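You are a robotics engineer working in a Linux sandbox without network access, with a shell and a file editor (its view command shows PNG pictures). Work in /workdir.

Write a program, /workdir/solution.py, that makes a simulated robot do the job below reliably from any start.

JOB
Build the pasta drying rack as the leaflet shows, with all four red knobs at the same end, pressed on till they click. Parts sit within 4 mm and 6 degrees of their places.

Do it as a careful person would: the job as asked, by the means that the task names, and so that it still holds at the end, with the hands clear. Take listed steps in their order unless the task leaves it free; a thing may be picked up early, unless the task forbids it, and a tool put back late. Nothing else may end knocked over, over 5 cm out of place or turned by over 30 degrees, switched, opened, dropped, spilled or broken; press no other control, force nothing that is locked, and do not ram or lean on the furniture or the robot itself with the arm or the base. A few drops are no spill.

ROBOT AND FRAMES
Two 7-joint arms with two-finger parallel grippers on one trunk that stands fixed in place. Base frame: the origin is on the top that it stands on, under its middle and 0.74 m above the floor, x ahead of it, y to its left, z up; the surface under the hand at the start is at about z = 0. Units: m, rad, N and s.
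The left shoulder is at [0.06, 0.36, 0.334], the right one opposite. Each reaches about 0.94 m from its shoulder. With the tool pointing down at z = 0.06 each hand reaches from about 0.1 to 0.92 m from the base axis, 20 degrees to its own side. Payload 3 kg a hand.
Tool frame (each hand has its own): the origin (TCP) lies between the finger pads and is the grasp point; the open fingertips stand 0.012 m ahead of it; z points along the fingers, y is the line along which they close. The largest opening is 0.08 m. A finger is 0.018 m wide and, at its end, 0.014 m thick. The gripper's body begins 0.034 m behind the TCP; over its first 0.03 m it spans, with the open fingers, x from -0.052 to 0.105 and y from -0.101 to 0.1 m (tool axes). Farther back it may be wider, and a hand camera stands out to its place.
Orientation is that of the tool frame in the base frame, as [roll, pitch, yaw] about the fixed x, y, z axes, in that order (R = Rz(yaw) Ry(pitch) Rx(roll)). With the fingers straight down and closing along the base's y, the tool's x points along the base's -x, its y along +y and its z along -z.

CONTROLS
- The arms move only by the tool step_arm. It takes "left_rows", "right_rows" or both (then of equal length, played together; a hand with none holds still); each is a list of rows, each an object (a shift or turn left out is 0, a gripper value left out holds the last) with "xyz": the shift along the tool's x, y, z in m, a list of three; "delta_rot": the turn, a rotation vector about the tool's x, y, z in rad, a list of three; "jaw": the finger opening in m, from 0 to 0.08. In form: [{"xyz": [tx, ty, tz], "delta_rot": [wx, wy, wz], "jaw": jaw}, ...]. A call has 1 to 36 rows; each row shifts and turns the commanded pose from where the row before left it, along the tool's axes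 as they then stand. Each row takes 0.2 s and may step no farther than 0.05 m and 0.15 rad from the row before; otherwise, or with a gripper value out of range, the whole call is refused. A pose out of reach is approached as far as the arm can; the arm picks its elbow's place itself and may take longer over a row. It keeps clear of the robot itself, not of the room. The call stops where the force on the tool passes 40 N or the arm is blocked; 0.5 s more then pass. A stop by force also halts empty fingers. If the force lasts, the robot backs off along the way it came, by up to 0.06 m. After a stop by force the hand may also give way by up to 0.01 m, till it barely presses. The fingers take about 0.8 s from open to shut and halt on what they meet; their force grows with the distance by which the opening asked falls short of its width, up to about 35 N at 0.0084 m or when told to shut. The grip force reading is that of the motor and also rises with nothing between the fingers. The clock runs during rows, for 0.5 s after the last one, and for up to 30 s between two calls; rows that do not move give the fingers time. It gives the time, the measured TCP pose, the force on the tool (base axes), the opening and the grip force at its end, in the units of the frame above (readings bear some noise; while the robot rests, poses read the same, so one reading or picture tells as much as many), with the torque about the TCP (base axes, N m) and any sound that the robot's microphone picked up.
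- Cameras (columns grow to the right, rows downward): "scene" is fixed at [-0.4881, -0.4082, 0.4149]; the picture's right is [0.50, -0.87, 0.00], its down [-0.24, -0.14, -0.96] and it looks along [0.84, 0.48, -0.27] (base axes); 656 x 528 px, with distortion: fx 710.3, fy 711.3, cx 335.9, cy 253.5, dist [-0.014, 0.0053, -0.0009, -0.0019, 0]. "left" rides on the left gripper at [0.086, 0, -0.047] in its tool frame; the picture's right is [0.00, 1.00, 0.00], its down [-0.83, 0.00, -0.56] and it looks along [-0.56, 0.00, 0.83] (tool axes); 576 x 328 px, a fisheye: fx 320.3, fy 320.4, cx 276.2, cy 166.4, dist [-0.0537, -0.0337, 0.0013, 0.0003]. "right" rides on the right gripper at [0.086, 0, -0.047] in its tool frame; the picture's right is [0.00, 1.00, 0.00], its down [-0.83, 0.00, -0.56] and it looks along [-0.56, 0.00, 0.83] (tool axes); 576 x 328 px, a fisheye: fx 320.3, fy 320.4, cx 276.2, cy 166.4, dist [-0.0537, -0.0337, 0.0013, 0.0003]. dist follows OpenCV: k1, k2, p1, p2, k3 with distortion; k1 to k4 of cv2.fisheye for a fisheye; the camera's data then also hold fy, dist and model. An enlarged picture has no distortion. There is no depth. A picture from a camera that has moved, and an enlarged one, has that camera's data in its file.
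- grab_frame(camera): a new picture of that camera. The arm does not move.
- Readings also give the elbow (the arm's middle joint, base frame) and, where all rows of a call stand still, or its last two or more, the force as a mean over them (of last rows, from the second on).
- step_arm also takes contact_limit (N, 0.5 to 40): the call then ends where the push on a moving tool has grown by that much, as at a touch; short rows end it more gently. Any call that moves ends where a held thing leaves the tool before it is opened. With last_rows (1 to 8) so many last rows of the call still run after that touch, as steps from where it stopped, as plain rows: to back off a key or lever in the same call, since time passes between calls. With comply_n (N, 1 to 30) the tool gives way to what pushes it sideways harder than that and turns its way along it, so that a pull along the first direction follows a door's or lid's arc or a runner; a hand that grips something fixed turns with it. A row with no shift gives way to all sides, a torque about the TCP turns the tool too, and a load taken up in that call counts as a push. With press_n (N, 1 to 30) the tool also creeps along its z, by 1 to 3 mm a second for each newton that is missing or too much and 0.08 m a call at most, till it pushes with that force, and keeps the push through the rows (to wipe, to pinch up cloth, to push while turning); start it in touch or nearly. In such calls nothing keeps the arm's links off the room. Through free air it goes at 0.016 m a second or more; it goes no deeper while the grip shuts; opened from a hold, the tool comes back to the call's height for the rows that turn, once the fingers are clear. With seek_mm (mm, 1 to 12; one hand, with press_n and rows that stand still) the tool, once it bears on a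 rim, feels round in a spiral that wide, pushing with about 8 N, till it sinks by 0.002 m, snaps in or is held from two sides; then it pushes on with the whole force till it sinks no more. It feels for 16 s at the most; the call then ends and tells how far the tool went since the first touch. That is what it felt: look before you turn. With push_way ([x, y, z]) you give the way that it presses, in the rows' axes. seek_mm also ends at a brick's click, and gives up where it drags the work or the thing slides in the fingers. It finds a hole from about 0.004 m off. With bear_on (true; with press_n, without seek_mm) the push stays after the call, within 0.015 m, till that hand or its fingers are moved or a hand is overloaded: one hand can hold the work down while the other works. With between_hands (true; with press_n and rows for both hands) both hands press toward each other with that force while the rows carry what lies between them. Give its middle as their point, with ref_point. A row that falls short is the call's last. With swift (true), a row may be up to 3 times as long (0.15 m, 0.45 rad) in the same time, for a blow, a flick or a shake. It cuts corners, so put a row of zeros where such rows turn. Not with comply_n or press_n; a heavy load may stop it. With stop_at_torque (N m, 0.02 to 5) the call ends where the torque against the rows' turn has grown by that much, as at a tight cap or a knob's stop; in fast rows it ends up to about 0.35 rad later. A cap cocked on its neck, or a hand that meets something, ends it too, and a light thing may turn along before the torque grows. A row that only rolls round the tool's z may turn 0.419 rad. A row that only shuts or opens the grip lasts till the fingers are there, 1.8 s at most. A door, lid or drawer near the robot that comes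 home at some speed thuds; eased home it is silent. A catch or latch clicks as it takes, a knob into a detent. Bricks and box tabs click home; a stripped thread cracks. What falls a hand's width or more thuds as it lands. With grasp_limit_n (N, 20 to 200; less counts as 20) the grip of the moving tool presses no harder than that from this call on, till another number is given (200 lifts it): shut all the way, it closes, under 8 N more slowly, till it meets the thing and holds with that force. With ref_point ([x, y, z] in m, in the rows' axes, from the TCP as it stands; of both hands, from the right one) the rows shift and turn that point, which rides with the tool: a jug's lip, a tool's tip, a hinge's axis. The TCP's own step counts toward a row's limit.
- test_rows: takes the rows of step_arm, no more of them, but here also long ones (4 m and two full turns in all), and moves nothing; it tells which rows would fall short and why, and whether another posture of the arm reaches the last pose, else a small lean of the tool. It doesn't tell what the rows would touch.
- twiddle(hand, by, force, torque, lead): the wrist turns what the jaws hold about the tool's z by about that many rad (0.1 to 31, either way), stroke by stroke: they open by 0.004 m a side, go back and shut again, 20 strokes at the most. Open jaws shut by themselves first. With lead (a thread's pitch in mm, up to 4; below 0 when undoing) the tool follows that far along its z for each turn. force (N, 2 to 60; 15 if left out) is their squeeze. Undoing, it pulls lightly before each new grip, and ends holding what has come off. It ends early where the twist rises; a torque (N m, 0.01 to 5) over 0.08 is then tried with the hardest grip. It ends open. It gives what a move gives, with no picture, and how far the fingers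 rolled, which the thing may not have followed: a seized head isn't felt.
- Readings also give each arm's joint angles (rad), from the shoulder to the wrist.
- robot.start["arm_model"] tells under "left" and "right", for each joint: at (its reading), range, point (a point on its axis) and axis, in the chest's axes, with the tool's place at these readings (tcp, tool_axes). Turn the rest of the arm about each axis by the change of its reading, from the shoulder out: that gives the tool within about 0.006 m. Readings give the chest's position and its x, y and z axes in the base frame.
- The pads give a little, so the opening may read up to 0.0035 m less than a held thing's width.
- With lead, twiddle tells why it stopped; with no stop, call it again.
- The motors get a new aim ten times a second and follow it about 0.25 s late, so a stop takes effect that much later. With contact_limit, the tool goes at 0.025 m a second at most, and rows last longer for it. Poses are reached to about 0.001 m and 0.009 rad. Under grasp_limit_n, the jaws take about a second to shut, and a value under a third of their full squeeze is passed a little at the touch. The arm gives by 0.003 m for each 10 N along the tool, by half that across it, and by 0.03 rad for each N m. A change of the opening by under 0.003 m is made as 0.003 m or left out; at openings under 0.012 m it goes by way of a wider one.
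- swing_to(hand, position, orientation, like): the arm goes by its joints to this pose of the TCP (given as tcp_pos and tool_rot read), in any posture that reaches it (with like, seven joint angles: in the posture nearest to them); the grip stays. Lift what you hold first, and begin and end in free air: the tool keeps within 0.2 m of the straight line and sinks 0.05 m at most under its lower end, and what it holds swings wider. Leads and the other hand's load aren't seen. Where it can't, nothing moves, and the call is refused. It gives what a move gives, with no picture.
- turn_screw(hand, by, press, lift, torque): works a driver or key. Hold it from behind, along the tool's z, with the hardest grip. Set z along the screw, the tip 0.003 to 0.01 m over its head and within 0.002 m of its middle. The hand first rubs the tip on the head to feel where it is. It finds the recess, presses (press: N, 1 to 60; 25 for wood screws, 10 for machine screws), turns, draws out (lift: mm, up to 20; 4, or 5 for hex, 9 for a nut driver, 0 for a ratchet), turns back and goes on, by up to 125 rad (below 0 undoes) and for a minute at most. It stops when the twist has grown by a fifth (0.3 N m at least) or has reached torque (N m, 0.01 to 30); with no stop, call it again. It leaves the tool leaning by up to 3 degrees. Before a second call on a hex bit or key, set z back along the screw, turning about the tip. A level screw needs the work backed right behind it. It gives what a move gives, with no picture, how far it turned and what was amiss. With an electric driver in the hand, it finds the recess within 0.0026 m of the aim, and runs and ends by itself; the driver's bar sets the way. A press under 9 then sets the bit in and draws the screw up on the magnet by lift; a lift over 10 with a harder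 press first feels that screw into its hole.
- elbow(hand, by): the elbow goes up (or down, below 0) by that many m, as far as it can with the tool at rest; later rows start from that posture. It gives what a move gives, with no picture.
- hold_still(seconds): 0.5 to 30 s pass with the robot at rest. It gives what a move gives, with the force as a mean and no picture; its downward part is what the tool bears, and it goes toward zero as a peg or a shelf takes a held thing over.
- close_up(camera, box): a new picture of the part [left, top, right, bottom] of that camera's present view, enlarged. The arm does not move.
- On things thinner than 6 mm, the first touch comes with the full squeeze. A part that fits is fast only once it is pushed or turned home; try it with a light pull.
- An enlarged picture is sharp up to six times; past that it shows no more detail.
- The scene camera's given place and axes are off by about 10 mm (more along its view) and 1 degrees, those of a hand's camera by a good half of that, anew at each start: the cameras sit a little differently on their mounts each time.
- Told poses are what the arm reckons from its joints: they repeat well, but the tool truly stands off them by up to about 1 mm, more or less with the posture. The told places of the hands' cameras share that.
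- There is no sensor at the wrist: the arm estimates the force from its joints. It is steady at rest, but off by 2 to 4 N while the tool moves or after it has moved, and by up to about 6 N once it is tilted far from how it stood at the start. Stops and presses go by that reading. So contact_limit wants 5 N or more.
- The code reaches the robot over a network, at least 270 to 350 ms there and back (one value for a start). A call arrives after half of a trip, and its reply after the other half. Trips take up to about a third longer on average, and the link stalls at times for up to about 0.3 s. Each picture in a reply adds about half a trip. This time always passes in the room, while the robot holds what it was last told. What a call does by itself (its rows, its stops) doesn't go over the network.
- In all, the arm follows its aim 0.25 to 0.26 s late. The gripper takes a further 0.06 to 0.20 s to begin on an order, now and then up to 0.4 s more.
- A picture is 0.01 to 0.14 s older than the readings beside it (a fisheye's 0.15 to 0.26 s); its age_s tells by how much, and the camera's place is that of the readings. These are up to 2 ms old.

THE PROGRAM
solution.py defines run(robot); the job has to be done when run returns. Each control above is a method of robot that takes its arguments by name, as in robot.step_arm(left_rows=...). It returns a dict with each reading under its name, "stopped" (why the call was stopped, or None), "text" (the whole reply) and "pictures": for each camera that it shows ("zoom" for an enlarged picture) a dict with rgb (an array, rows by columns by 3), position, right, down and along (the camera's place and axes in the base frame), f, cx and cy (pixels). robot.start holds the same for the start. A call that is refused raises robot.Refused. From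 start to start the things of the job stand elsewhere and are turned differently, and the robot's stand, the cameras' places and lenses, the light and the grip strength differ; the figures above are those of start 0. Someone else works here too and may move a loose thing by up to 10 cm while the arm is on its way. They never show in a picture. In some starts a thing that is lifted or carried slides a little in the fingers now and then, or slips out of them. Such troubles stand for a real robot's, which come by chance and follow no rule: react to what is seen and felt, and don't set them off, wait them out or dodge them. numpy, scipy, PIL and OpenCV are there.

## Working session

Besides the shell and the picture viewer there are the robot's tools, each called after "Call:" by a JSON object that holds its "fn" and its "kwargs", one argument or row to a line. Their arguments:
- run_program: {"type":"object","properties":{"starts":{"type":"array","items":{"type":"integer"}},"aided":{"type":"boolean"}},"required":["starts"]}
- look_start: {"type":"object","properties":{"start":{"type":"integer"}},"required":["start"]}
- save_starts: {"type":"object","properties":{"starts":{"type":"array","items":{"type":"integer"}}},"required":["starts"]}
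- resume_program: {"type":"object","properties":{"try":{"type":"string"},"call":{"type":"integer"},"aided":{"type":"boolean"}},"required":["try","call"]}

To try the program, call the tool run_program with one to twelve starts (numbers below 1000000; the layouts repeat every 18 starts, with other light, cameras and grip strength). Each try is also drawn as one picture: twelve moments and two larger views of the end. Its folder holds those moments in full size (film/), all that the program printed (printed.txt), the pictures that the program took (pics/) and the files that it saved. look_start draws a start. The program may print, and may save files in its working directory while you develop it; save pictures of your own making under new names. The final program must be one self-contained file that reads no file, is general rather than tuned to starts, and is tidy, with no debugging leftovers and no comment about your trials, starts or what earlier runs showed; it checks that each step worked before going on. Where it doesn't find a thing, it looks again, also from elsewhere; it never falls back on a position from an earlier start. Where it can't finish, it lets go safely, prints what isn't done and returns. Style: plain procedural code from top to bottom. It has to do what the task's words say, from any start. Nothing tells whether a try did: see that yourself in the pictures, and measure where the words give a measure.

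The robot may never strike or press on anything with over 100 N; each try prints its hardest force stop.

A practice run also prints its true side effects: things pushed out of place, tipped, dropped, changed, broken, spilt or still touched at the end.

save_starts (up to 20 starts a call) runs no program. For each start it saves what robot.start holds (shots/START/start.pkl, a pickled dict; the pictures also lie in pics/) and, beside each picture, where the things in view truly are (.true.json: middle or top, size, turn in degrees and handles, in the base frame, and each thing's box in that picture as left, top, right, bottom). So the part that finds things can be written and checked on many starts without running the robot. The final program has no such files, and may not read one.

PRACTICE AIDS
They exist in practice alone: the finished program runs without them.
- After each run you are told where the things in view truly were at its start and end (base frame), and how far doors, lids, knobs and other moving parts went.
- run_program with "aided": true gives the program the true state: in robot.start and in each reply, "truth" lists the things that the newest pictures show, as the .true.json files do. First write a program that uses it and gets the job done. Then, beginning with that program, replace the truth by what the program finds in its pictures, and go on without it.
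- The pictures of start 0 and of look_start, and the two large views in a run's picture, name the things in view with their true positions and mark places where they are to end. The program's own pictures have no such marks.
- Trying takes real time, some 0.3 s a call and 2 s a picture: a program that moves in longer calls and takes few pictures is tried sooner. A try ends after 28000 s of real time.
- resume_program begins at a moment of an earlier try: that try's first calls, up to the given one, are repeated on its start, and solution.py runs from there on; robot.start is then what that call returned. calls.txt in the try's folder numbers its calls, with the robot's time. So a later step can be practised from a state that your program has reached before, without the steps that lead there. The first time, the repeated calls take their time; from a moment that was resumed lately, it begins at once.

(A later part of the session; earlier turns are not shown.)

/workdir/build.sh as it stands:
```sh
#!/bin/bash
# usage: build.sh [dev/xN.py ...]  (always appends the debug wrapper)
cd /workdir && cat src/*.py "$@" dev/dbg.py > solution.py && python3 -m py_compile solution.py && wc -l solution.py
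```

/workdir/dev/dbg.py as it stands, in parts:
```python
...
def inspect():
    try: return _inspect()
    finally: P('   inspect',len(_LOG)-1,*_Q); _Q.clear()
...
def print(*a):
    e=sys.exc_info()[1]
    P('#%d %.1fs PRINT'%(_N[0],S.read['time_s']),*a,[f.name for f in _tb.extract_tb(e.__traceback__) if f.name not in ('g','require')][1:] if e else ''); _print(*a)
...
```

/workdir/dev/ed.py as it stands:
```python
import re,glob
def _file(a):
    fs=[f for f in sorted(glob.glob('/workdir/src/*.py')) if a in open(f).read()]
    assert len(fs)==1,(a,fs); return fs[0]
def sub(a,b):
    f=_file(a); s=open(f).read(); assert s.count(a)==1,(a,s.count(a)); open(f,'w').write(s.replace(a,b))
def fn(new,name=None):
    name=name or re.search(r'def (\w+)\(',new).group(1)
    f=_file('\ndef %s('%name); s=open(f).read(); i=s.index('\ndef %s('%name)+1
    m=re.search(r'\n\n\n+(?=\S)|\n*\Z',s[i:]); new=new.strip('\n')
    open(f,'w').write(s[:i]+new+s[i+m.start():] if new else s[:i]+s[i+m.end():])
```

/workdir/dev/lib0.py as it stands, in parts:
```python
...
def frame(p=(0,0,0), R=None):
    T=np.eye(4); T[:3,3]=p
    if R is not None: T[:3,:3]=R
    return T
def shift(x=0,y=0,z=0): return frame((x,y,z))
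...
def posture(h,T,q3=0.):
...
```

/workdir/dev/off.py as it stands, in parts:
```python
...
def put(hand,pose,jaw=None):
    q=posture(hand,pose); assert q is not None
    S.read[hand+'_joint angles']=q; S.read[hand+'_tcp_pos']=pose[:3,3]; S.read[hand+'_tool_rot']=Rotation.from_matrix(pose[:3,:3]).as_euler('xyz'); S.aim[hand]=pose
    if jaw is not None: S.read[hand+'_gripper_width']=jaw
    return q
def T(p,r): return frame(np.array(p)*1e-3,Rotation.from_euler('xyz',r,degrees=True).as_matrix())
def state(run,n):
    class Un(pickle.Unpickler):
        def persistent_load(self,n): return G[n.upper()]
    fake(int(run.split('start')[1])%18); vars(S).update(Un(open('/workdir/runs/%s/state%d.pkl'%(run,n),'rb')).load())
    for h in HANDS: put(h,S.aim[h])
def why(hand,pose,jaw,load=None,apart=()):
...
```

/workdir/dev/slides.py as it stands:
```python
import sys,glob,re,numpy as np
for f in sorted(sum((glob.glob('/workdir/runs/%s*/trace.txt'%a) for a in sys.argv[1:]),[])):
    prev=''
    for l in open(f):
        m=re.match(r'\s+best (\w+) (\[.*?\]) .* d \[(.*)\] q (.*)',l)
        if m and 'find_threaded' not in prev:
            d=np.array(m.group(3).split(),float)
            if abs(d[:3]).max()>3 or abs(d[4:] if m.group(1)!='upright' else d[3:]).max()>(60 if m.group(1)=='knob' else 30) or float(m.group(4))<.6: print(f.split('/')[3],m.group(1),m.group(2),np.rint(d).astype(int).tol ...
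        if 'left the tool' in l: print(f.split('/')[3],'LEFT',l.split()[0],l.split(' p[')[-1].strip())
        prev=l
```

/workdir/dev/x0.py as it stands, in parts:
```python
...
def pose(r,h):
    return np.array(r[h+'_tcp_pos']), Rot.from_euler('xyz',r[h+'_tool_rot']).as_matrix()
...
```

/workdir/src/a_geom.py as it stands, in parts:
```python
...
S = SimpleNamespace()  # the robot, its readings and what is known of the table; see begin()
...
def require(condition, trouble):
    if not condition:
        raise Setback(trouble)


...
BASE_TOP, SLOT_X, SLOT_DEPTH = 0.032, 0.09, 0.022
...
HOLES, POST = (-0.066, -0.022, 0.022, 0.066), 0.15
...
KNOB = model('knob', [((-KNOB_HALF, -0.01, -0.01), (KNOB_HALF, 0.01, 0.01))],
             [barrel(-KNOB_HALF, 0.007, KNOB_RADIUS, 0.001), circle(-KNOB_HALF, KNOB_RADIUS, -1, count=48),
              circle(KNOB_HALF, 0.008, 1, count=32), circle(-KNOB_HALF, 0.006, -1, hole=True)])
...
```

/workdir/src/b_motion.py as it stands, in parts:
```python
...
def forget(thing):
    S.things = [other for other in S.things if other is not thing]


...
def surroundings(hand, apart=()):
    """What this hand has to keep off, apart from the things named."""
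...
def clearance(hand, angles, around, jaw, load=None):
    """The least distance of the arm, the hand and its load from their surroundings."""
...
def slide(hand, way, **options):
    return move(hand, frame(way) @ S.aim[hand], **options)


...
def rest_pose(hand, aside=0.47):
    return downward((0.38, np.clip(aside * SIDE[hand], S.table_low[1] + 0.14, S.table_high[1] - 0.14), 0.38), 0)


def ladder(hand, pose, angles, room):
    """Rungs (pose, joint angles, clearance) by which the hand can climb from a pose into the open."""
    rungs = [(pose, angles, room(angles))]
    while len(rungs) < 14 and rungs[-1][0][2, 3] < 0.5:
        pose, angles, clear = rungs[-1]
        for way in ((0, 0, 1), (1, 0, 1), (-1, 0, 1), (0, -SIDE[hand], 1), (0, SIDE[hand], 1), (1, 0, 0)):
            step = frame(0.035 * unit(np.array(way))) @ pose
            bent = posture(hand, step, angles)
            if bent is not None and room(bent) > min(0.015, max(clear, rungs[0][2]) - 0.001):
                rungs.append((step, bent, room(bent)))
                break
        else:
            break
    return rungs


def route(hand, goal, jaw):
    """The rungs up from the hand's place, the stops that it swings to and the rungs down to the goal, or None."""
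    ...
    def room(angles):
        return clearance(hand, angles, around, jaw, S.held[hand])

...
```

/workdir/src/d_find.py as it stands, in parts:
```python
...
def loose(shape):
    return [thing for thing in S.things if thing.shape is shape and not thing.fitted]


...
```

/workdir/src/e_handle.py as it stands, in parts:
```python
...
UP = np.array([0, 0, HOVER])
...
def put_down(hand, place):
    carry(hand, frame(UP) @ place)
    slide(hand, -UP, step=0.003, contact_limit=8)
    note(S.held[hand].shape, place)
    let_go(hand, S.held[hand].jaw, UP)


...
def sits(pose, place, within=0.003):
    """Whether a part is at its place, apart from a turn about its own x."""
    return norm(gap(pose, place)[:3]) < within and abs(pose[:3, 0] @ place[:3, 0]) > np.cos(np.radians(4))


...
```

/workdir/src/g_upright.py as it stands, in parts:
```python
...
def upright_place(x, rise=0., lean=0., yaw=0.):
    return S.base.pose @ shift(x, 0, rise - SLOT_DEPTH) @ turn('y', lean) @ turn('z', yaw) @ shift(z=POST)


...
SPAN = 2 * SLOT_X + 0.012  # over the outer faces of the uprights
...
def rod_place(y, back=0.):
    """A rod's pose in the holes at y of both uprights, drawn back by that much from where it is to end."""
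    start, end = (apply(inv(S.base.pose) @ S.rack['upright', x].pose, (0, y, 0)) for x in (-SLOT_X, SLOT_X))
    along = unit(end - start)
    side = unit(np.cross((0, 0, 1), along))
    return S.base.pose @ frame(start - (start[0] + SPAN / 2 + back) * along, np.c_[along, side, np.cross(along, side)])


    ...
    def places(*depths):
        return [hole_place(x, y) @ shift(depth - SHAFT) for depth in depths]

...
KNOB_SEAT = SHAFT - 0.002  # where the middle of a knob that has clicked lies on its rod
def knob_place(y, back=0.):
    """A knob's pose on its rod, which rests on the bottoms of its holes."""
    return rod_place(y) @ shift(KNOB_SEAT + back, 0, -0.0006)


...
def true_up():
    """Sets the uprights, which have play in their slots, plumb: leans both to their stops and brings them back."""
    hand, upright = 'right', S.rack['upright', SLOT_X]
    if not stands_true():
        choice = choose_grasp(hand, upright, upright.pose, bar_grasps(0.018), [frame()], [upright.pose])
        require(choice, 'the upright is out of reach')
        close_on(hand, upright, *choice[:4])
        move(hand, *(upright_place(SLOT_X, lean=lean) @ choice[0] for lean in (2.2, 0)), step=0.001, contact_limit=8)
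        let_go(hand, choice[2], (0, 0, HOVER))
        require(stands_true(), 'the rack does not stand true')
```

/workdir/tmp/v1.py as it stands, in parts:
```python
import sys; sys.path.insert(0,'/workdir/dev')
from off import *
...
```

```bash
cd /workdir && cat dev/off.py; ls runs/031_start104/*.pkl runs/031_start93/*.pkl | xargs -n1 basename | tr '\n' ' '; sed -n 318,330p runs/031_start104/calls.txt | cut -c1-300; sed -n 684,700p runs/031_start93/calls.txt | cut -c1-300
```

```text
# offline helpers: load src + logs
import pickle, sys, os, glob
import numpy as np, cv2
G={}
def load(parts=None):
    fs=sorted(glob.glob('/workdir/src/*.py'))
    src=''.join(open(f).read() for f in fs)
    exec(compile(src,'solution','exec'),G)
    return G
load(); globals().update(G)
np.set_printoptions(precision=3,suppress=True,linewidth=200)
def pics(run):
    L=pickle.load(open('/workdir/runs/%s/log.pkl'%run,'rb'))
    out=[]
    for d in L:
        d=dict(d); d['rgb']=cv2.imdecode(d['rgb'],1).astype(np.float32); out.append(SimpleNamespace(**d))
    return out
def bgr(p): return np.ascontiguousarray(p.rgb.astype(np.uint8)[...,::-1])
def sheet(ims,cols,out='/workdir/tmp/m.png',labels=None):
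    h=max(i.shape[0] for i in ims); w=max(i.shape[1] for i in ims); T=[]
    for n,i in enumerate(ims):
        if i.ndim==2: i=np.dstack([i]*3)
        t=np.zeros((h,w,3),np.uint8); t[:i.shape[0],:i.shape[1]]=i
        if labels: cv2.putText(t,str(labels[n]),(4,14),0,0.5,(0,255,255),1)
        T.append(t)
    while len(T)%cols: T.append(np.zeros_like(T[0]))
    cv2.imwrite(out,np.vstack([np.hstack(T[i:i+cols]) for i in range(0,len(T),cols)]))
SH={v.name:v for v in G.values() if isinstance(v,SimpleNamespace) and hasattr(v,'edges')}
def draw(p,fits,size=576,crop=None,edges=None):
    """fits: list of (shape, pose in camera frame)"""
    im=bgr(p); o=np.zeros(2); n=len(im)
    if crop:
        px=np.vstack([project(p,apply(s,sh.skin)) for sh,s in fits]); lo,hi=px.min(0),px.max(0)
        n=int(min(len(im),(hi-lo).max()*crop)); o=np.clip((lo+hi)/2-n/2,0,len(im)-n).astype(int)
        im=im[o[1]:o[1]+n,o[0]:o[0]+n]
    k=size/n; im=cv2.resize(im,(size,size),interpolation=cv2.INTER_CUBIC if k>1 else cv2.INTER_AREA)
    for sh,seen in fits:
        it=note(sh,p.pose@seen); e=sh.edges[in_sight(p.pose,apply(it.pose,sh.edges[:,:3]),p.hands)]; forget(it)
        s=scan(p,e,seen,0.001)
        if s is None: continue
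        ok=((s.strength>0)&(abs(s.offsets)<s.near[:,None])).any(1)
        for q,g in zip(s.pixels,ok):
            q=(q-o+.5)*k-.5
            cv2.circle(im,(int(round(q[0])),int(round(q[1]))),1,(0,255,0) if g else (255,0,255),-1)
    return im
def fake(start=2):
    st=pickle.load(open('/workdir/shots/%d/start.pkl'%start,'rb'))
    begin(SimpleNamespace(start=st))
def put(hand,pose,jaw=None):
    q=posture(hand,pose); assert q is not None
    S.read[hand+'_joint angles']=q; S.read[hand+'_tcp_pos']=pose[:3,3]; S.read[hand+'_tool_rot']=Rotation.from_matrix(pose[:3,:3]).as_euler('xyz'); S.aim[hand]=pose
    if jaw is not None: S.read[hand+'_gripper_width']=jaw
    return q
def T(p,r): return frame(np.array(p)*1e-3,Rotation.from_euler('xyz',r,degrees=True).as_matrix())
def state(run,n):
    class Un(pickle.Unpickler):
        def persistent_load(self,n): return G[n.upper()]
    fake(int(run.split('start')[1])%18); vars(S).update(Un(open('/workdir/runs/%s/state%d.pkl'%(run,n),'rb')).load())
    for h in HANDS: put(h,S.aim[h])
def why(hand,pose,jaw,load=None,apart=()):
    q=posture(hand,pose) if pose.ndim==2 else pose
    if q is None: return 'no posture'
    import inspect
    out={}
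    def prof(fr,ev,arg):
        if ev=='return' and fr.f_code.co_name=='clearance':
            for k,v in fr.f_locals.items():
                if k.startswith('to_') and v.min()<.02: out[k]=(round(float(v.min())*1e3,1),[int(i) for i in np.unravel_index(v.argmin(),v.shape)],v.shape)
    sys.setprofile(prof); clearance(hand,q,surroundings(hand,apart),jaw,load); sys.setprofile(None)
    return out
log.pkl state0.pkl state110.pkl state136.pkl state206.pkl state280.pkl state32.pkl state401.pkl state481.pkl state522.pkl state568.pkl state614.pkl state62.pkl state664.pkl state86.pkl log.pkl state0.pkl state114.pkl state140.pkl state208.pkl state278.pkl state32.pkl state401.pkl state499.pkl state575.pkl state61.pkl state765.pkl state840.pkl state87.pkl state921.pkl 318 714.8 s step_arm
319 717.4 s step_arm
320 717.8 s close_up
321 721.6 s swing_to
322 723.8 s swing_to
323 725.3 s step_arm
324 729.6 s step_arm
325 733.2 s step_arm
326 735.4 s step_arm
327 742.6 s step_arm
328 744.5 s step_arm
329 746.4 s step_arm
330 749.0 s swing_to
684 1488.8 s close_up
685 1492.2 s step_arm
686 1493.6 s step_arm
687 1495.8 s step_arm
688 1497.3 s step_arm
689 1498.3 s step_arm
690 1501.6 s swing_to
691 1501.9 s close_up
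692 1504.8 s swing_to
693 1513.3 s step_arm
694 1514.4 s step_arm
695 1515.5 s swing_to
696 1519.7 s step_arm
697 1521.2 s step_arm
698 1523.0 s step_arm
699 1524.6 s step_arm
700 1526.9 s swing_to
```

```bash
cd /workdir && cat > tmp/b.py <<'EOF'
import sys; sys.path.insert(0,'/workdir/dev')
from off import *
state('031_start104',280)
put('right',rest_pose('right'))
for t in S.things: print(t.shape.name,t.pose[:3,3],t.fitted)
p=T([380.4,256.1,161.8],[168.3,-29.4,-78.8])
print(posture('left',p),why('left',p,.0086))
for y,b in ((-.066,.0105),(-.022,.009)): S.rack['rod',y].pose=rod_place(y,b)
print(why('left',p,.0086))
print('---')
state('031_start93',575)
put('left',rest_pose('left'))
k=T([177.5,51.2,10.4],[0,-.1,-85.2]); g=T([2,0,8],[180,0,0])
forget(min(loose(KNOB),key=lambda t:norm(t.pose[:3,3]-(.277,-.278,.02))))
q=put('right',frame(UP)@k@g,.021); print(q,S.arm['right'].low,S.arm['right'].high)
S.held['right']=SimpleNamespace(shape=KNOB,pose=inv(g))
print(why('right',q,.021,S.held['right']))
around=surroundings('right')
for r in ladder('right',S.aim['right'],q,lambda a:clearance('right',a,around,.021,S.held['right'])): print(r[0][:3,3],r[1],r[2])
r=route('right',knob_place(-.022,.048)@g,.021); print(r and [len(x) for x in r])
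EOF
python3 tmp/b.py
```

```text
leaflet [0.49  0.351 0.003] False
rod [0.223 0.491 0.026] False
rod [0.273 0.5   0.026] False
knob [ 0.372 -0.127  0.021] False
knob [ 0.297 -0.088  0.02 ] False
knob [ 0.354 -0.073  0.011] False
knob [ 0.316 -0.145  0.021] False
base [0.369 0.134 0.032] True
upright [0.361 0.225 0.16 ] True
upright [0.376 0.042 0.16 ] True
tray [0.368 0.135 0.032] True
rod [0.295 0.224 0.16 ] True
rod [0.338 0.228 0.16 ] True
[ 0.191 -0.234 -0.06   2.849  0.831  0.759  1.162] {'to_things': (10.0, [19, 853], (39, 930))}
{'to_things': (10.0, [19, 853], (39, 930))}
---
[ 1.291  0.234 -0.     2.629 -0.002  0.28  -0.361] [-2.822 -1.688 -2.822  0.145 -2.822 -0.536 -3.608] [2.822 1.688 2.822 2.997 2.822 3.084 2.037]
{'to_things': (18.4, [18, 252], (38, 956)), 'to_mast': (12.8, [950], (956,))}
[0.178 0.049 0.068] [ 1.291  0.234 -0.     2.629 -0.002  0.28  -0.361] 0.012773255400380894
[0.178 0.049 0.103] [ 1.291  0.123  0.     2.643 -0.002  0.377 -0.362] 0.012741203233123612
[0.178 0.049 0.138] [ 1.291  0.018  0.     2.645 -0.001  0.48  -0.362] 0.012716791016427075
[0.178 0.049 0.173] [ 1.291 -0.078  0.     2.635 -0.001  0.586 -0.362] 0.012700775549671766
[0.178 0.049 0.208] [ 1.291 -0.163  0.     2.614 -0.001  0.692 -0.362] 0.012689461548545654
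[0.178 0.049 0.243] [ 1.291 -0.236  0.     2.582 -0.001  0.797 -0.363] 0.012680820114164217
[0.178 0.049 0.278] [ 1.291 -0.297  0.     2.54  -0.001  0.9   -0.363] 0.012673879647069024
[0.178 0.049 0.313] [ 1.291 -0.345  0.     2.488 -0.001  1.    -0.363] 0.012668101102283615
[0.178 0.049 0.348] [ 1.291 -0.381  0.     2.427 -0.001  1.097 -0.363] 0.012663141277456687
[0.178 0.049 0.383] [ 1.292 -0.406  0.     2.358 -0.001  1.191 -0.363] 0.012658762077143797
[0.178 0.049 0.418] [ 1.292 -0.419  0.     2.28  -0.001  1.283 -0.363] 0.012654788304439573
[0.178 0.049 0.453] [ 1.292 -0.423  0.     2.194 -0.001  1.373 -0.363] 0.012651083818559576
[0.178 0.049 0.488] [ 1.292 -0.417  0.     2.099 -0.001  1.461 -0.363] 0.012647535779544515
[0.178 0.049 0.523] [ 1.292 -0.402  0.     1.996 -0.001  1.549 -0.363] 0.01264404244176136
[2, 1, 3]
```

```bash
cd /workdir && cat > tmp/e2.py <<'EOF'
import sys; sys.path.insert(0,'/workdir/dev')
from ed import *
sub('''        pose, angles, clear = rungs[-1]
''','''        pose, angles, clear = rungs[-1]
        least = min(0.015, max(clear - 0.001, rungs[0][2] - 0.001, 0.003 * len(rungs) - 0.02))
''')
sub("room(bent) > min(0.015, max(clear, rungs[0][2]) - 0.001):","room(bent) > least:")
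sub('''    slide(hand, -UP, step=0.003, contact_limit=8)
''','''    if slide(hand, -0.9 * UP, step=0.003, contact_limit=8):
        slide(hand, -0.09 * UP, step=0.0008, contact_limit=8)
''')
fn('''
def stands_true(within):
    """Whether the uprights and the knobs, and with them the rods, are seen at their places."""
    inspect()
    knob_row = upright_place(KNOB_SEAT - SPAN / 2 - 0.0005)
    return (all(sits(S.rack['upright', x].pose, upright_place(x), within) for x in (-SLOT_X, SLOT_X))
            and all(sits(S.rack['knob', y].pose, knob_row @ shift(y=y), within) for y in HOLES))
''')
sub("if not stands_true():","if not stands_true(0.0022):")
sub("require(stands_true(),","require(stands_true(0.003),")
EOF
python3 tmp/e2.py; cat res.sh; grep -h -A12 "> true_up" runs/03[01]_start*/trace.txt | grep "inspect\|stands_true" | sed 's/r\[[^]]*\][0-9.]* //g; s/, /,/g' | cut -c1-230; ./res.sh 031_start101 658
```

```text
#!/bin/bash
# usage: res.sh RUN CALL [dev file] : build with the state saved at that call
cd /workdir && ./build.sh $3 && python3 - "$1" "$2" <<'X'
import sys,zlib,base64
b=open('/workdir/runs/%s/state%s.pkl'%tuple(sys.argv[1:3]),'rb').read()
open('/workdir/solution.py','a').write('_N0=%s\n_STATE=%r\n'%(sys.argv[2],base64.b64encode(zlib.compress(b))))
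X
   inspect 138 b[360.8,120.0,32.2]0.72 u[-89.8,-0.1,128.0]0.72 u[89.7,-0.6,128.0]0.79 k[108.2,-66.3,127.4]0.89 k[106.9,-23.1,127.1]0.78 k[107.1,21.6,127.2]0.78 k[107.0,65.5,127.3]0.81
  #674 1481.8s stands_true  -> True
   inspect 196 b[370.6,35.9,31.8]0.68 u[-86.8,-0.6,128.3]0.72 u[89.2,-0.3,128.3]0.79 k[107.4,-66.5,127.4]0.89 k[106.3,-22.8,127.5]0.81 k[106.5,22.1,127.7]0.79 k[107.2,65.2,127.5]0.79
  #898 2100.6s stands_true  -> False
   inspect 199 b[370.5,35.9,31.8]0.70 u[-90.7,-0.4,128.1]0.71 u[90.7,0.0,128.0]0.76 k[107.5,-66.1,127.1]0.96 k[107.5,-22.1,127.3]0.83 k[107.3,22.6,127.5]0.82 k[107.4,65.7,127.2]0.85
  #912 2135.9s stands_true  -> True
   inspect 188 b[370.6,35.1,31.9]0.69 u[-89.7,-0.1,128.2]0.72 u[89.8,-0.2,128.3]0.77 k[107.3,-66.0,127.7]0.88 k[108.2,-22.0,127.6]0.81 k[107.3,21.3,127.3]0.76 k[107.3,66.4,127.7]0.75
  #906 2053.5s stands_true  -> True
   inspect 131 b[350.7,110.1,31.8]0.70 u[-89.9,-0.4,127.5]0.78 u[89.8,-0.4,128.5]0.82 k[107.0,-67.7,127.7]0.87 k[107.6,-22.6,127.6]0.81 k[107.4,21.7,127.6]0.83 k[106.4,65.1,127.4]0.75
  #656 1369.5s stands_true  -> True
   inspect 136 b[369.4,112.4,31.2]0.67 u[-89.7,0.1,128.2]0.69 u[90.0,-0.2,127.9]0.76 k[107.7,-67.1,127.1]0.80 k[107.3,-23.0,127.1]0.75 k[106.4,21.9,127.0]0.80 k[107.2,66.2,127.1]0.80
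  #670 1414.2s stands_true  -> True
   inspect 133 b[411.2,70.4,32.0]0.59 u[-87.4,0.1,128.2]0.70 u[89.9,0.2,127.9]0.77 k[107.7,-66.0,127.0]0.86 k[107.7,-22.7,126.9]0.77 k[107.6,22.3,127.0]0.74 k[108.1,66.0,127.0]0.75
  #663 1401.3s stands_true  -> True
   inspect 135 b[378.8,89.8,31.4]0.79 u[-89.7,-0.3,128.2]0.75 u[89.7,0.1,128.4]0.78 k[106.7,-66.6,127.9]0.77 k[107.7,-22.4,127.8]0.73 k[106.1,21.9,127.6]0.81 k[106.7,66.0,127.4]0.82
  #686 1473.5s stands_true  -> True
   inspect 191 b[370.9,4.5,32.0]0.67 u[-87.7,-0.4,128.1]0.72 u[89.8,-0.4,128.0]0.79 k[108.9,-66.9,127.2]0.76 k[108.9,-22.0,127.6]0.72 k[110.0,21.7,127.3]0.68 k[107.2,66.2,127.5]0.79
  #948 2194.8s stands_true  -> True
   inspect 138 b[369.3,60.7,32.2]0.72 u[-89.0,-0.1,129.0]0.76 u[90.1,0.2,127.7]0.82 k[106.8,-65.6,127.0]0.85 k[106.4,-21.2,127.4]0.85 k[106.6,23.0,127.3]0.86 k[105.8,66.0,127.1]0.89
  #700 1484.5s stands_true  -> True
   inspect 135 b[371.0,3.8,32.1]0.68 u[-89.4,-0.7,128.3]0.81 u[89.9,-0.4,128.5]0.85 k[107.0,-66.3,128.0]0.77 k[107.7,-22.7,127.6]0.82 k[106.6,21.3,127.7]0.80 k[107.2,65.9,128.1]0.83
  #684 1531.5s stands_true  -> True
   inspect 129 b[370.1,144.2,32.2]0.75 u[-89.3,-0.6,128.5]0.78 u[90.1,-0.5,127.7]0.83 k[107.1,-66.2,126.5]0.85 k[106.5,-21.7,127.1]0.87 k[105.9,22.5,127.5]0.83 k[105.3,65.9,127.6]0.88
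  #665 1347.7s stands_true  -> True
   inspect 146 b[370.7,1.4,31.8]0.71 u[-86.6,-0.4,128.1]0.78 u[89.6,-0.3,128.1]0.71 k[107.7,-66.5,127.1]0.92 k[107.3,-21.9,127.3]0.85 k[107.4,21.3,127.2]0.83 k[107.8,65.9,127.4]0.82
  #778 1595.5s stands_true  -> False
   inspect 149 b[370.6,1.2,31.9]0.70 u[-91.0,-0.4,127.8]0.66 u[90.4,0.0,128.0]0.70 k[107.4,-66.3,127.0]0.87 k[107.2,-21.6,127.2]0.81 k[107.2,21.7,127.1]0.84 k[107.1,66.2,127.3]0.76
  #792 1628.4s stands_true  -> True
   inspect 135 b[368.8,134.1,31.8]0.76 u[-89.8,-0.1,128.0]0.70 u[89.8,-0.1,128.0]0.77 k[108.1,-66.7,127.6]0.67 k[107.5,-21.9,127.6]0.79 k[107.9,21.5,127.0]0.80 k[106.5,66.1,127.0]0.84
  #671 1433.3s stands_true  -> True
   inspect 139 b[370.7,10.1,32.0]0.70 u[-89.7,-0.3,128.0]0.72 u[89.7,-0.5,128.3]0.86 k[107.6,-67.2,127.3]0.83 k[107.6,-22.6,127.8]0.79 k[107.4,21.3,127.7]0.76 k[107.6,65.3,127.9]0.71
  #702 1503.8s stands_true  -> True
   inspect 134 b[369.8,176.1,31.4]0.67 u[-89.6,0.1,128.0]0.82 u[90.2,0.0,128.1]0.82 k[108.7,-66.7,127.4]0.81 k[107.8,-22.6,127.0]0.78 k[106.9,21.6,127.0]0.79 k[107.6,65.8,127.1]0.69
  #706 1468.3s stands_true  -> True
   inspect 135 b[350.5,95.1,32.1]0.64 u[-89.8,-1.0,128.4]0.78 u[89.4,-0.3,128.3]0.84 k[108.1,-66.8,127.3]0.84 k[106.9,-21.8,127.5]0.83 k[106.5,22.5,127.6]0.80 k[106.7,66.3,127.8]0.71
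  #692 1415.0s stands_true  -> True
   inspect 143 b[349.6,125.0,32.1]0.66 u[-86.3,-0.7,128.8]0.76 u[89.2,-0.3,128.3]0.65 k[108.5,-66.4,127.2]0.91 k[106.8,-22.5,127.3]0.84 k[106.6,21.8,127.4]0.84 k[106.6,65.8,127.6]0.78
  #716 1499.2s stands_true  -> False
   inspect 146 b[349.8,124.9,32.2]0.63 u[-90.6,-0.5,128.5]0.69 u[89.9,-0.2,128.3]0.63 k[107.3,-66.4,127.3]0.89 k[107.1,-22.4,127.2]0.83 k[107.1,21.9,127.3]0.88 k[107.1,65.9,127.6]0.81
  #730 1532.5s stands_true  -> True
   inspect 133 b[371.1,150.1,31.8]0.71 u[-89.1,-0.4,128.1]0.85 u[90.1,0.1,127.9]0.82 k[107.9,-65.4,127.3]0.85 k[106.3,-21.9,127.3]0.82 k[106.7,22.8,127.2]0.75 k[107.5,66.4,127.2]0.74
  #719 1470.0s stands_true  -> True
   inspect 148 b[370.1,36.9,31.7]0.67 u[-89.0,-0.3,128.4]0.72 u[89.9,-0.4,128.1]0.82 k[106.5,-66.3,127.2]0.89 k[106.3,-23.2,127.5]0.70 k[107.8,22.4,127.4]0.77 k[107.2,66.2,127.4]0.75
  #797 1748.8s stands_true  -> True
   inspect 183 b[369.9,36.5,31.6]0.75 u[-89.5,-0.2,128.1]0.70 u[89.7,-0.0,128.0]0.69 k[108.1,-65.6,127.0]0.88 k[108.0,-22.0,127.0]0.83 k[107.7,22.6,127.2]0.82 k[107.8,66.1,127.3]0.74
  #928 1976.0s stands_true  -> True
   inspect 126 b[368.8,180.8,31.7]0.68 u[-86.0,-0.2,128.1]0.71 u[90.1,0.4,128.0]0.85 k[110.0,-65.5,127.5]0.86 k[107.7,-22.3,127.0]0.83 k[107.9,22.5,127.0]0.77 k[108.2,66.6,127.1]0.71
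  #641 1267.6s stands_true  -> False
   inspect 129 b[368.4,180.1,31.7]0.67 u[-90.7,-0.2,127.9]0.81 u[90.5,0.4,128.2]0.81 k[106.8,-65.7,128.2]0.78 k[106.9,-22.4,127.4]0.87 k[107.4,22.4,127.2]0.78 k[107.3,66.5,127.3]0.85
  #655 1299.7s stands_true  -> True
   inspect 126 b[380.9,134.2,32.3]0.69 u[-89.3,-0.1,128.4]0.78 u[90.1,-0.3,128.2]0.86 k[108.6,-67.2,127.6]0.85 k[107.6,-23.1,127.2]0.79 k[108.4,21.9,127.4]0.84 k[107.5,65.4,127.3]0.79
  #640 1307.2s stands_true  -> True
1776 solution.py
```

Call:
{"fn": "resume_program", "kwargs": {
  "try": "031_start101",
  "call": 658,
  "aided": true
}}

```text
start 101: the program ran to its end; ended at 1355 s after 8 calls; force stops 0; side effects: none; picture: runs/032_start101/film.png
truly, at the start (base frame, m): pasta rack base middle [0.317, 0.15, 0.019], turned -97.0 degrees; flour tray middle [0.429, -0.099, 0.018], turned -33.0 degrees; rack upright middle [0.318, -0.198, 0.094], turned -89.0 degrees; rack upright middle [0.319, -0.263, 0.094], turned -89.0 degrees; drying rod middle [0.253, 0.446, 0.027], turned -165.0 degrees; drying rod middle [0.302, 0.459, 0.027], turned -165.0 degrees; drying rod middle [0.351, 0.473, 0.027], turned -165.0 degrees; drying rod middle [0.398, 0.486, 0.027], turned 15.0 degrees; rod knob middle [0.231, -0.055, 0.021], turned 1.0 degrees; rod knob middle [0.232, -0.114, 0.021], turned 1.0 degrees; rod knob middle [0.291, -0.054, 0.021], turned 1.0 degrees; rod knob middle [0.292, -0.114, 0.021], turned 1.0 degrees; pasta rack leaflet middle [0.609, 0.427, 0.133], turned -91.0 degrees; rod board middle [0.326, 0.466, 0.014], turned -75.0 degrees; upright board middle [0.317, -0.153, 0.015], turned -89.0 degrees
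truly, at the end (base frame, m): pasta rack base middle [0.37, 0.144, 0.019], turned -90.0 degrees; flour tray middle [0.369, 0.142, 0.04], turned -90.0 degrees; rack upright middle [0.369, 0.233, 0.094], turned 91.0 degrees; rack upright middle [0.37, 0.054, 0.094], turned 91.0 degrees; drying rod middle [0.435, 0.148, 0.159], turned -179.0 degrees; drying rod middle [0.392, 0.147, 0.159], turned -179.0 degrees; drying rod middle [0.348, 0.146, 0.159], turned -179.0 degrees; drying rod middle [0.303, 0.146, 0.159], turned -179.0 degrees; rod knob middle [0.349, 0.037, 0.159], turned 1.0 degrees; rod knob middle [0.437, 0.039, 0.159], turned 1.0 degrees; rod knob middle [0.304, 0.037, 0.159], turned 1.0 degrees; rod knob middle [0.393, 0.038, 0.159], turned 1.0 degrees; gingham napkin middle [0.326, -0.468, 0.021], its own corners [[0.291, -0.417, 0.0], [0.237, -0.488, 0.0], [0.437, -0.566, 0.0], [0.397, -0.399, 0.0]], 32% lying open; pasta rack leaflet middle [0.609, 0.427, 0.133], turned -91.0 degrees; rod board middle [0.326, 0.466, 0.014], turned -75.0 degrees
The rack is built.
```

View /workdir/runs/031_start93/film.png

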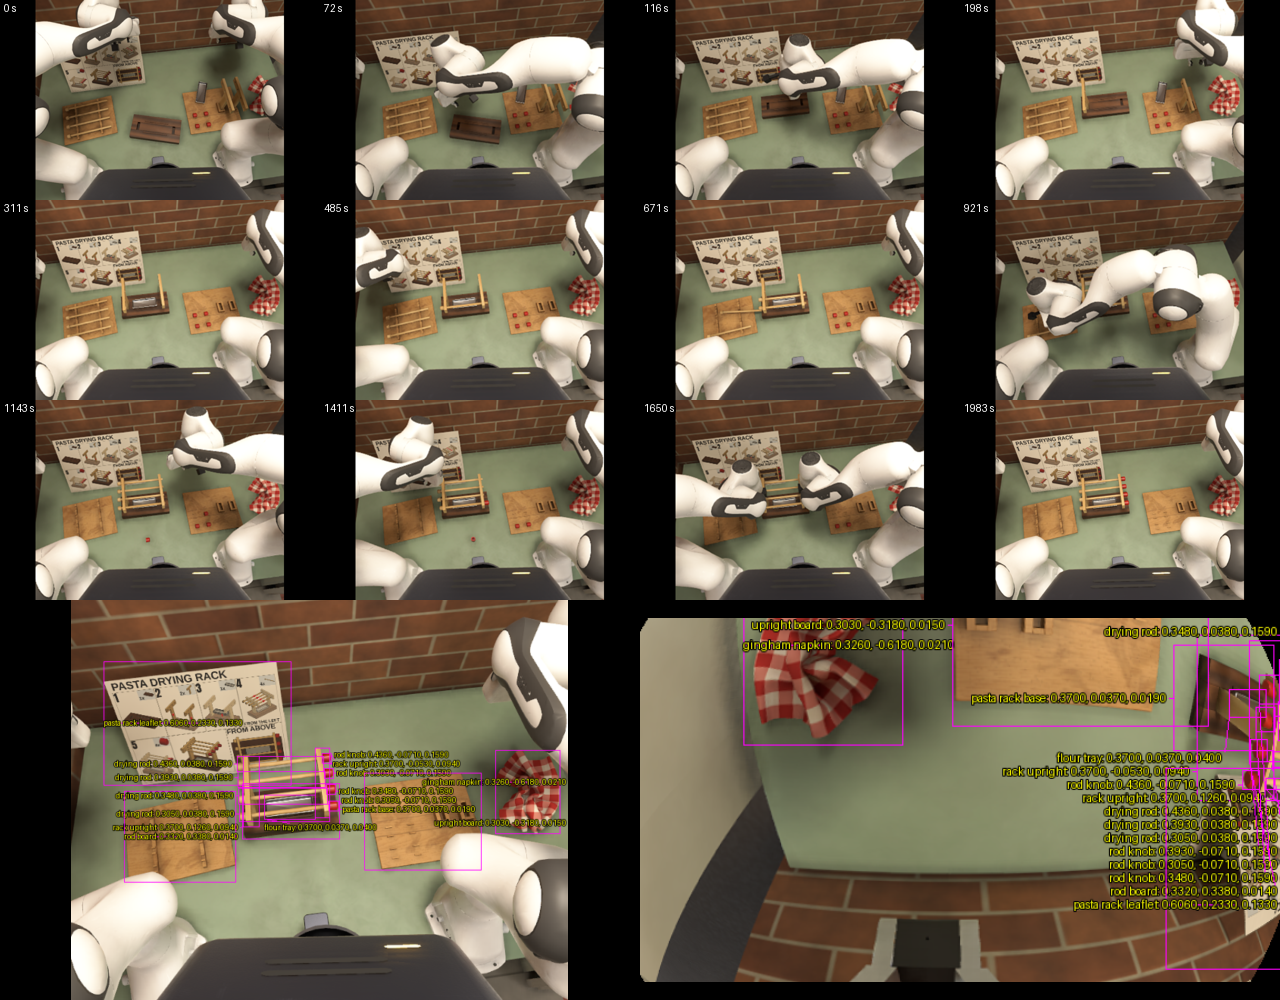

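```bash
cd /workdir && cat runs/032_start101/trace.txt | cut -c1-400; sed -i 's/stands_true(0.0022)/stands_true(0.0017)/' src/*.py; python3 dev/slides.py 031 2>&1 | tail -30; cat dev/shares.py | head -30
```

```text
CHECKPOINT 658
#658 1333.8s > true_up []
   inspect 1 b[370.3, 144.4, 31.6]0.74 u[-89.2, -0.6, 128.8]0.77 u[90.4, -0.3, 127.7]0.83 r[-97.3, -67.6, 128.3]0.81 r[-97.7, -23.3, 128.2]0.76 r[-89.2, 20.8, 128.2]0.76 r[-98.6, 64.4, 128.4]0.83 k[107.4, -66.0, 126.9]0.85 k[106.8, -21.6, 127.1]0.87 k[106.2, 22.7, 127.5]0.83 k[105.6, 66.2, 127.6]0.87
  #665 1348.0s stands_true  -> True
  #665 1348.0s true_up  -> None
#665 1348.0s PRINT The rack is built. 
real 20 cpu 4 pics 2
031_start92 rod [65, 66] [20, 0, 0, 0, 1, 1] 0.74
031_start92 rod [79, 80] [20, 0, 0, 0, 1, 0] 0.79
031_start92 rod [93, 94] [20, 0, 0, 0, 2, 0] 0.76
031_start92 knob [101, 102] [0, 0, 4, 0, -1, 6] 0.91
031_start92 knob [112, 113] [0, 0, 6, 2, -2, 4] 0.87
031_start92 knob [126, 127] [0, 0, 6, 1, -1, 18] 0.84
031_start92 knob [139, 140] [0, 0, 5, 1, 2, -1] 0.89
031_start93 tray [36, 37] [1, 2, 5, 121, 17, -2] 0.87
031_start93 rod [49, 50] [20, 0, 0, 0, 0, 0] 0.75
031_start93 rod [63, 64] [20, 0, 0, 0, -3, -3] 0.68
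031_start93 LEFT #303 391.8, 313.9, 163.1] w0.0
031_start93 rod [84, 85] [0, 0, 5, 0, -29, 0] 0.76
031_start93 rod [90, 91] [20, 0, -1, 0, -4, 1] 0.66
031_start93 rod [107, 108] [20, 0, 0, 0, 3, 1] 0.78
031_start93 LEFT #597 181.0, 46.1, 66.9] w0.0
031_start93 knob [162, 163] [0, 0, 5, 2, 0, 9] 0.85
031_start93 knob [174, 175] [0, 0, 5, 1, 3, -4] 0.89
031_start95 rod [49, 50] [20, 0, 0, 0, -1, 0] 0.73
031_start95 rod [63, 64] [20, 0, 0, 0, 3, 1] 0.80
031_start95 rod [77, 78] [20, 0, 0, 0, 1, 0] 0.67
031_start95 rod [91, 92] [20, 0, 0, 0, -3, -1] 0.65
031_start95 knob [99, 100] [0, 0, 5, 0, 2, -1] 0.96
031_start95 knob [106, 107] [0, 0, 4, -1, 2, 0] 0.98
031_start95 knob [113, 114] [0, 0, 4, -1, 5, 2] 0.86
031_start99 rod [49, 50] [20, 0, 0, 0, 0, 1] 0.82
031_start99 rod [63, 64] [20, 0, 0, 0, 0, 1] 0.78
031_start99 rod [77, 78] [20, 0, 0, 0, 1, 0] 0.72
031_start99 rod [91, 92] [20, 0, -1, 0, -5, 0] 0.70
031_start99 knob [99, 100] [0, 0, 4, 2, 1, 0] 0.98
031_start99 knob [113, 114] [0, 0, 4, 2, 2, 3] 0.96
import sys,glob,pickle,collections,numpy as np
D=collections.defaultdict(list)
for f in sorted(sum((glob.glob('/workdir/runs/%s*/log.pkl'%a) for a in sys.argv[1:]),[])):
    seen=set()
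    for d in pickle.load(open(f,'rb')):
        by=[b for b in d['by'] if b in ('examine','close_on','sight','find_threaded','inspect','enter_hole','fit_upright')]
        for n,_,q,*r in d['fits']:
            if (n,q) not in seen and by: D[by[-1],n].append((round(float(q),2),f.split('/')[3].replace('_start',':'),d['n']))
            seen.add((n,q))
for k in sorted(D):
    v=sorted(D[k]); print(*k,len(v),'med %.2f'%v[len(v)//2][0],'p5 %.2f'%v[len(v)//20][0],' '.join('%.2f(%s/%d)'%x for x in v[:5]))
```

```bash
cd /workdir && python3 dev/shares.py 031; ls -la runs/031_start*/log.pkl | awk '{print $5/1e6, $9}' | tr '\n' ' '; grep -h "^ *locate \(upright\|rod\|knob\) \[[0-9]*, [0-9]*\]" runs/031*/trace.txt | wc -l
```

```text
close_on base 13 med 0.99 p5 0.08 0.08(031:106/17) 0.89(031:106/21) 0.91(031:95/17) 0.96(031:101/17) 0.96(031:93/17)
close_on knob 77 med 0.95 p5 0.71 0.62(031:82/117) 0.65(031:90/136) 0.68(031:103/117) 0.71(031:90/126) 0.73(031:103/107)
close_on rod 99 med 0.80 p5 0.63 0.56(031:92/75) 0.56(031:95/51) 0.62(031:90/76) 0.63(031:104/73) 0.63(031:92/89)
close_on tray 13 med 0.90 p5 0.70 0.70(031:90/42) 0.73(031:93/38) 0.76(031:101/38) 0.78(031:91/38) 0.80(031:99/38)
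close_on upright 25 med 0.95 p5 0.84 0.74(031:82/32) 0.84(031:104/26) 0.85(031:82/26) 0.90(031:93/26) 0.92(031:104/32)
enter_hole upright 97 med 0.91 p5 0.82 0.78(031:91/94) 0.81(031:89/76) 0.81(031:93/106) 0.81(031:99/90) 0.82(031:106/94)
examine base 26 med 0.97 p5 0.75 0.75(031:106/14) 0.75(031:106/18) 0.82(031:106/14) 0.82(031:82/14) 0.85(031:104/14)
examine knob 151 med 0.89 p5 0.83 0.69(031:89/129) 0.74(031:93/142) 0.75(031:93/142) 0.76(031:89/119) 0.80(031:106/120)
examine rod 102 med 0.77 p5 0.68 0.64(031:92/73) 0.65(031:91/75) 0.65(031:92/73) 0.66(031:93/71) 0.68(031:103/73)
examine tray 25 med 0.90 p5 0.80 0.79(031:106/40) 0.80(031:106/40) 0.86(031:91/36) 0.86(031:91/36) 0.87(031:93/36)
examine upright 42 med 0.94 p5 0.86 0.81(031:106/28) 0.84(031:103/30) 0.86(031:82/30) 0.87(031:82/24) 0.87(031:99/30)
find_threaded rod 96 med 0.75 p5 0.66 0.65(031:95/91) 0.65(031:99/91) 0.66(031:106/95) 0.66(031:106/95) 0.66(031:93/90)
fit_upright upright 24 med 0.92 p5 0.87 0.80(031:89/29) 0.87(031:92/29) 0.88(031:103/35) 0.88(031:92/35) 0.90(031:90/39)
inspect base 137 med 0.73 p5 0.64 0.63(031:89/104) 0.63(031:90/145) 0.63(031:92/71) 0.64(031:89/83) 0.64(031:89/124)
inspect knob 136 med 0.82 p5 0.70 0.62(031:93/160) 0.66(031:104/127) 0.67(031:104/120) 0.67(031:104/134) 0.68(031:106/118)
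inspect rod 348 med 0.83 p5 0.72 0.65(031:90/145) 0.66(031:103/148) 0.67(031:90/122) 0.67(031:90/132) 0.67(031:90/142)
inspect tray 17 med 0.92 p5 0.77 0.77(031:92/39) 0.84(031:82/41) 0.84(031:95/39) 0.86(031:92/41) 0.87(031:89/39)
inspect upright 274 med 0.82 p5 0.69 0.63(031:90/145) 0.65(031:90/142) 0.66(031:103/148) 0.67(031:93/133) 0.68(031:90/122)
sight base 24 med 0.83 p5 0.75 0.73(031:90/31) 0.75(031:89/27) 0.76(031:90/37) 0.78(031:104/33) 0.79(031:103/27)
sight knob 49 med 0.78 p5 0.72 0.69(031:92/108) 0.70(031:92/108) 0.72(031:82/121) 0.72(031:93/122) 0.73(031:106/106)
sight rod 97 med 0.83 p5 0.68 0.62(031:99/94) 0.63(031:99/66) 0.66(031:89/94) 0.68(031:106/70) 0.68(031:93/52)
sight upright 170 med 0.87 p5 0.76 0.66(031:103/33) 0.69(031:103/33) 0.73(031:92/145) 0.75(031:90/120) 0.75(031:92/135)
61.119 runs/031_start101/log.pkl 67.948 runs/031_start103/log.pkl 55.2191 runs/031_start104/log.pkl 61.5455 runs/031_start106/log.pkl 59.7273 runs/031_start82/log.pkl 65.2323 runs/031_start89/log.pkl 62.6908 runs/031_start90/log.pkl 52.3576 runs/031_start91/log.pkl 66.8922 runs/031_start92/log.pkl 85.8257 runs/031_start93/log.pkl 48.6267 runs/031_start95/log.pkl 51.6808 runs/031_start99/log.pkl 466
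```

```bash
cd /workdir && rm -f runs/031_start*/log.pkl; df -h . | tail -1; ./build.sh
```

```text
/dev/vda        252G  4.5G   77G   6% /
1776 solution.py
```

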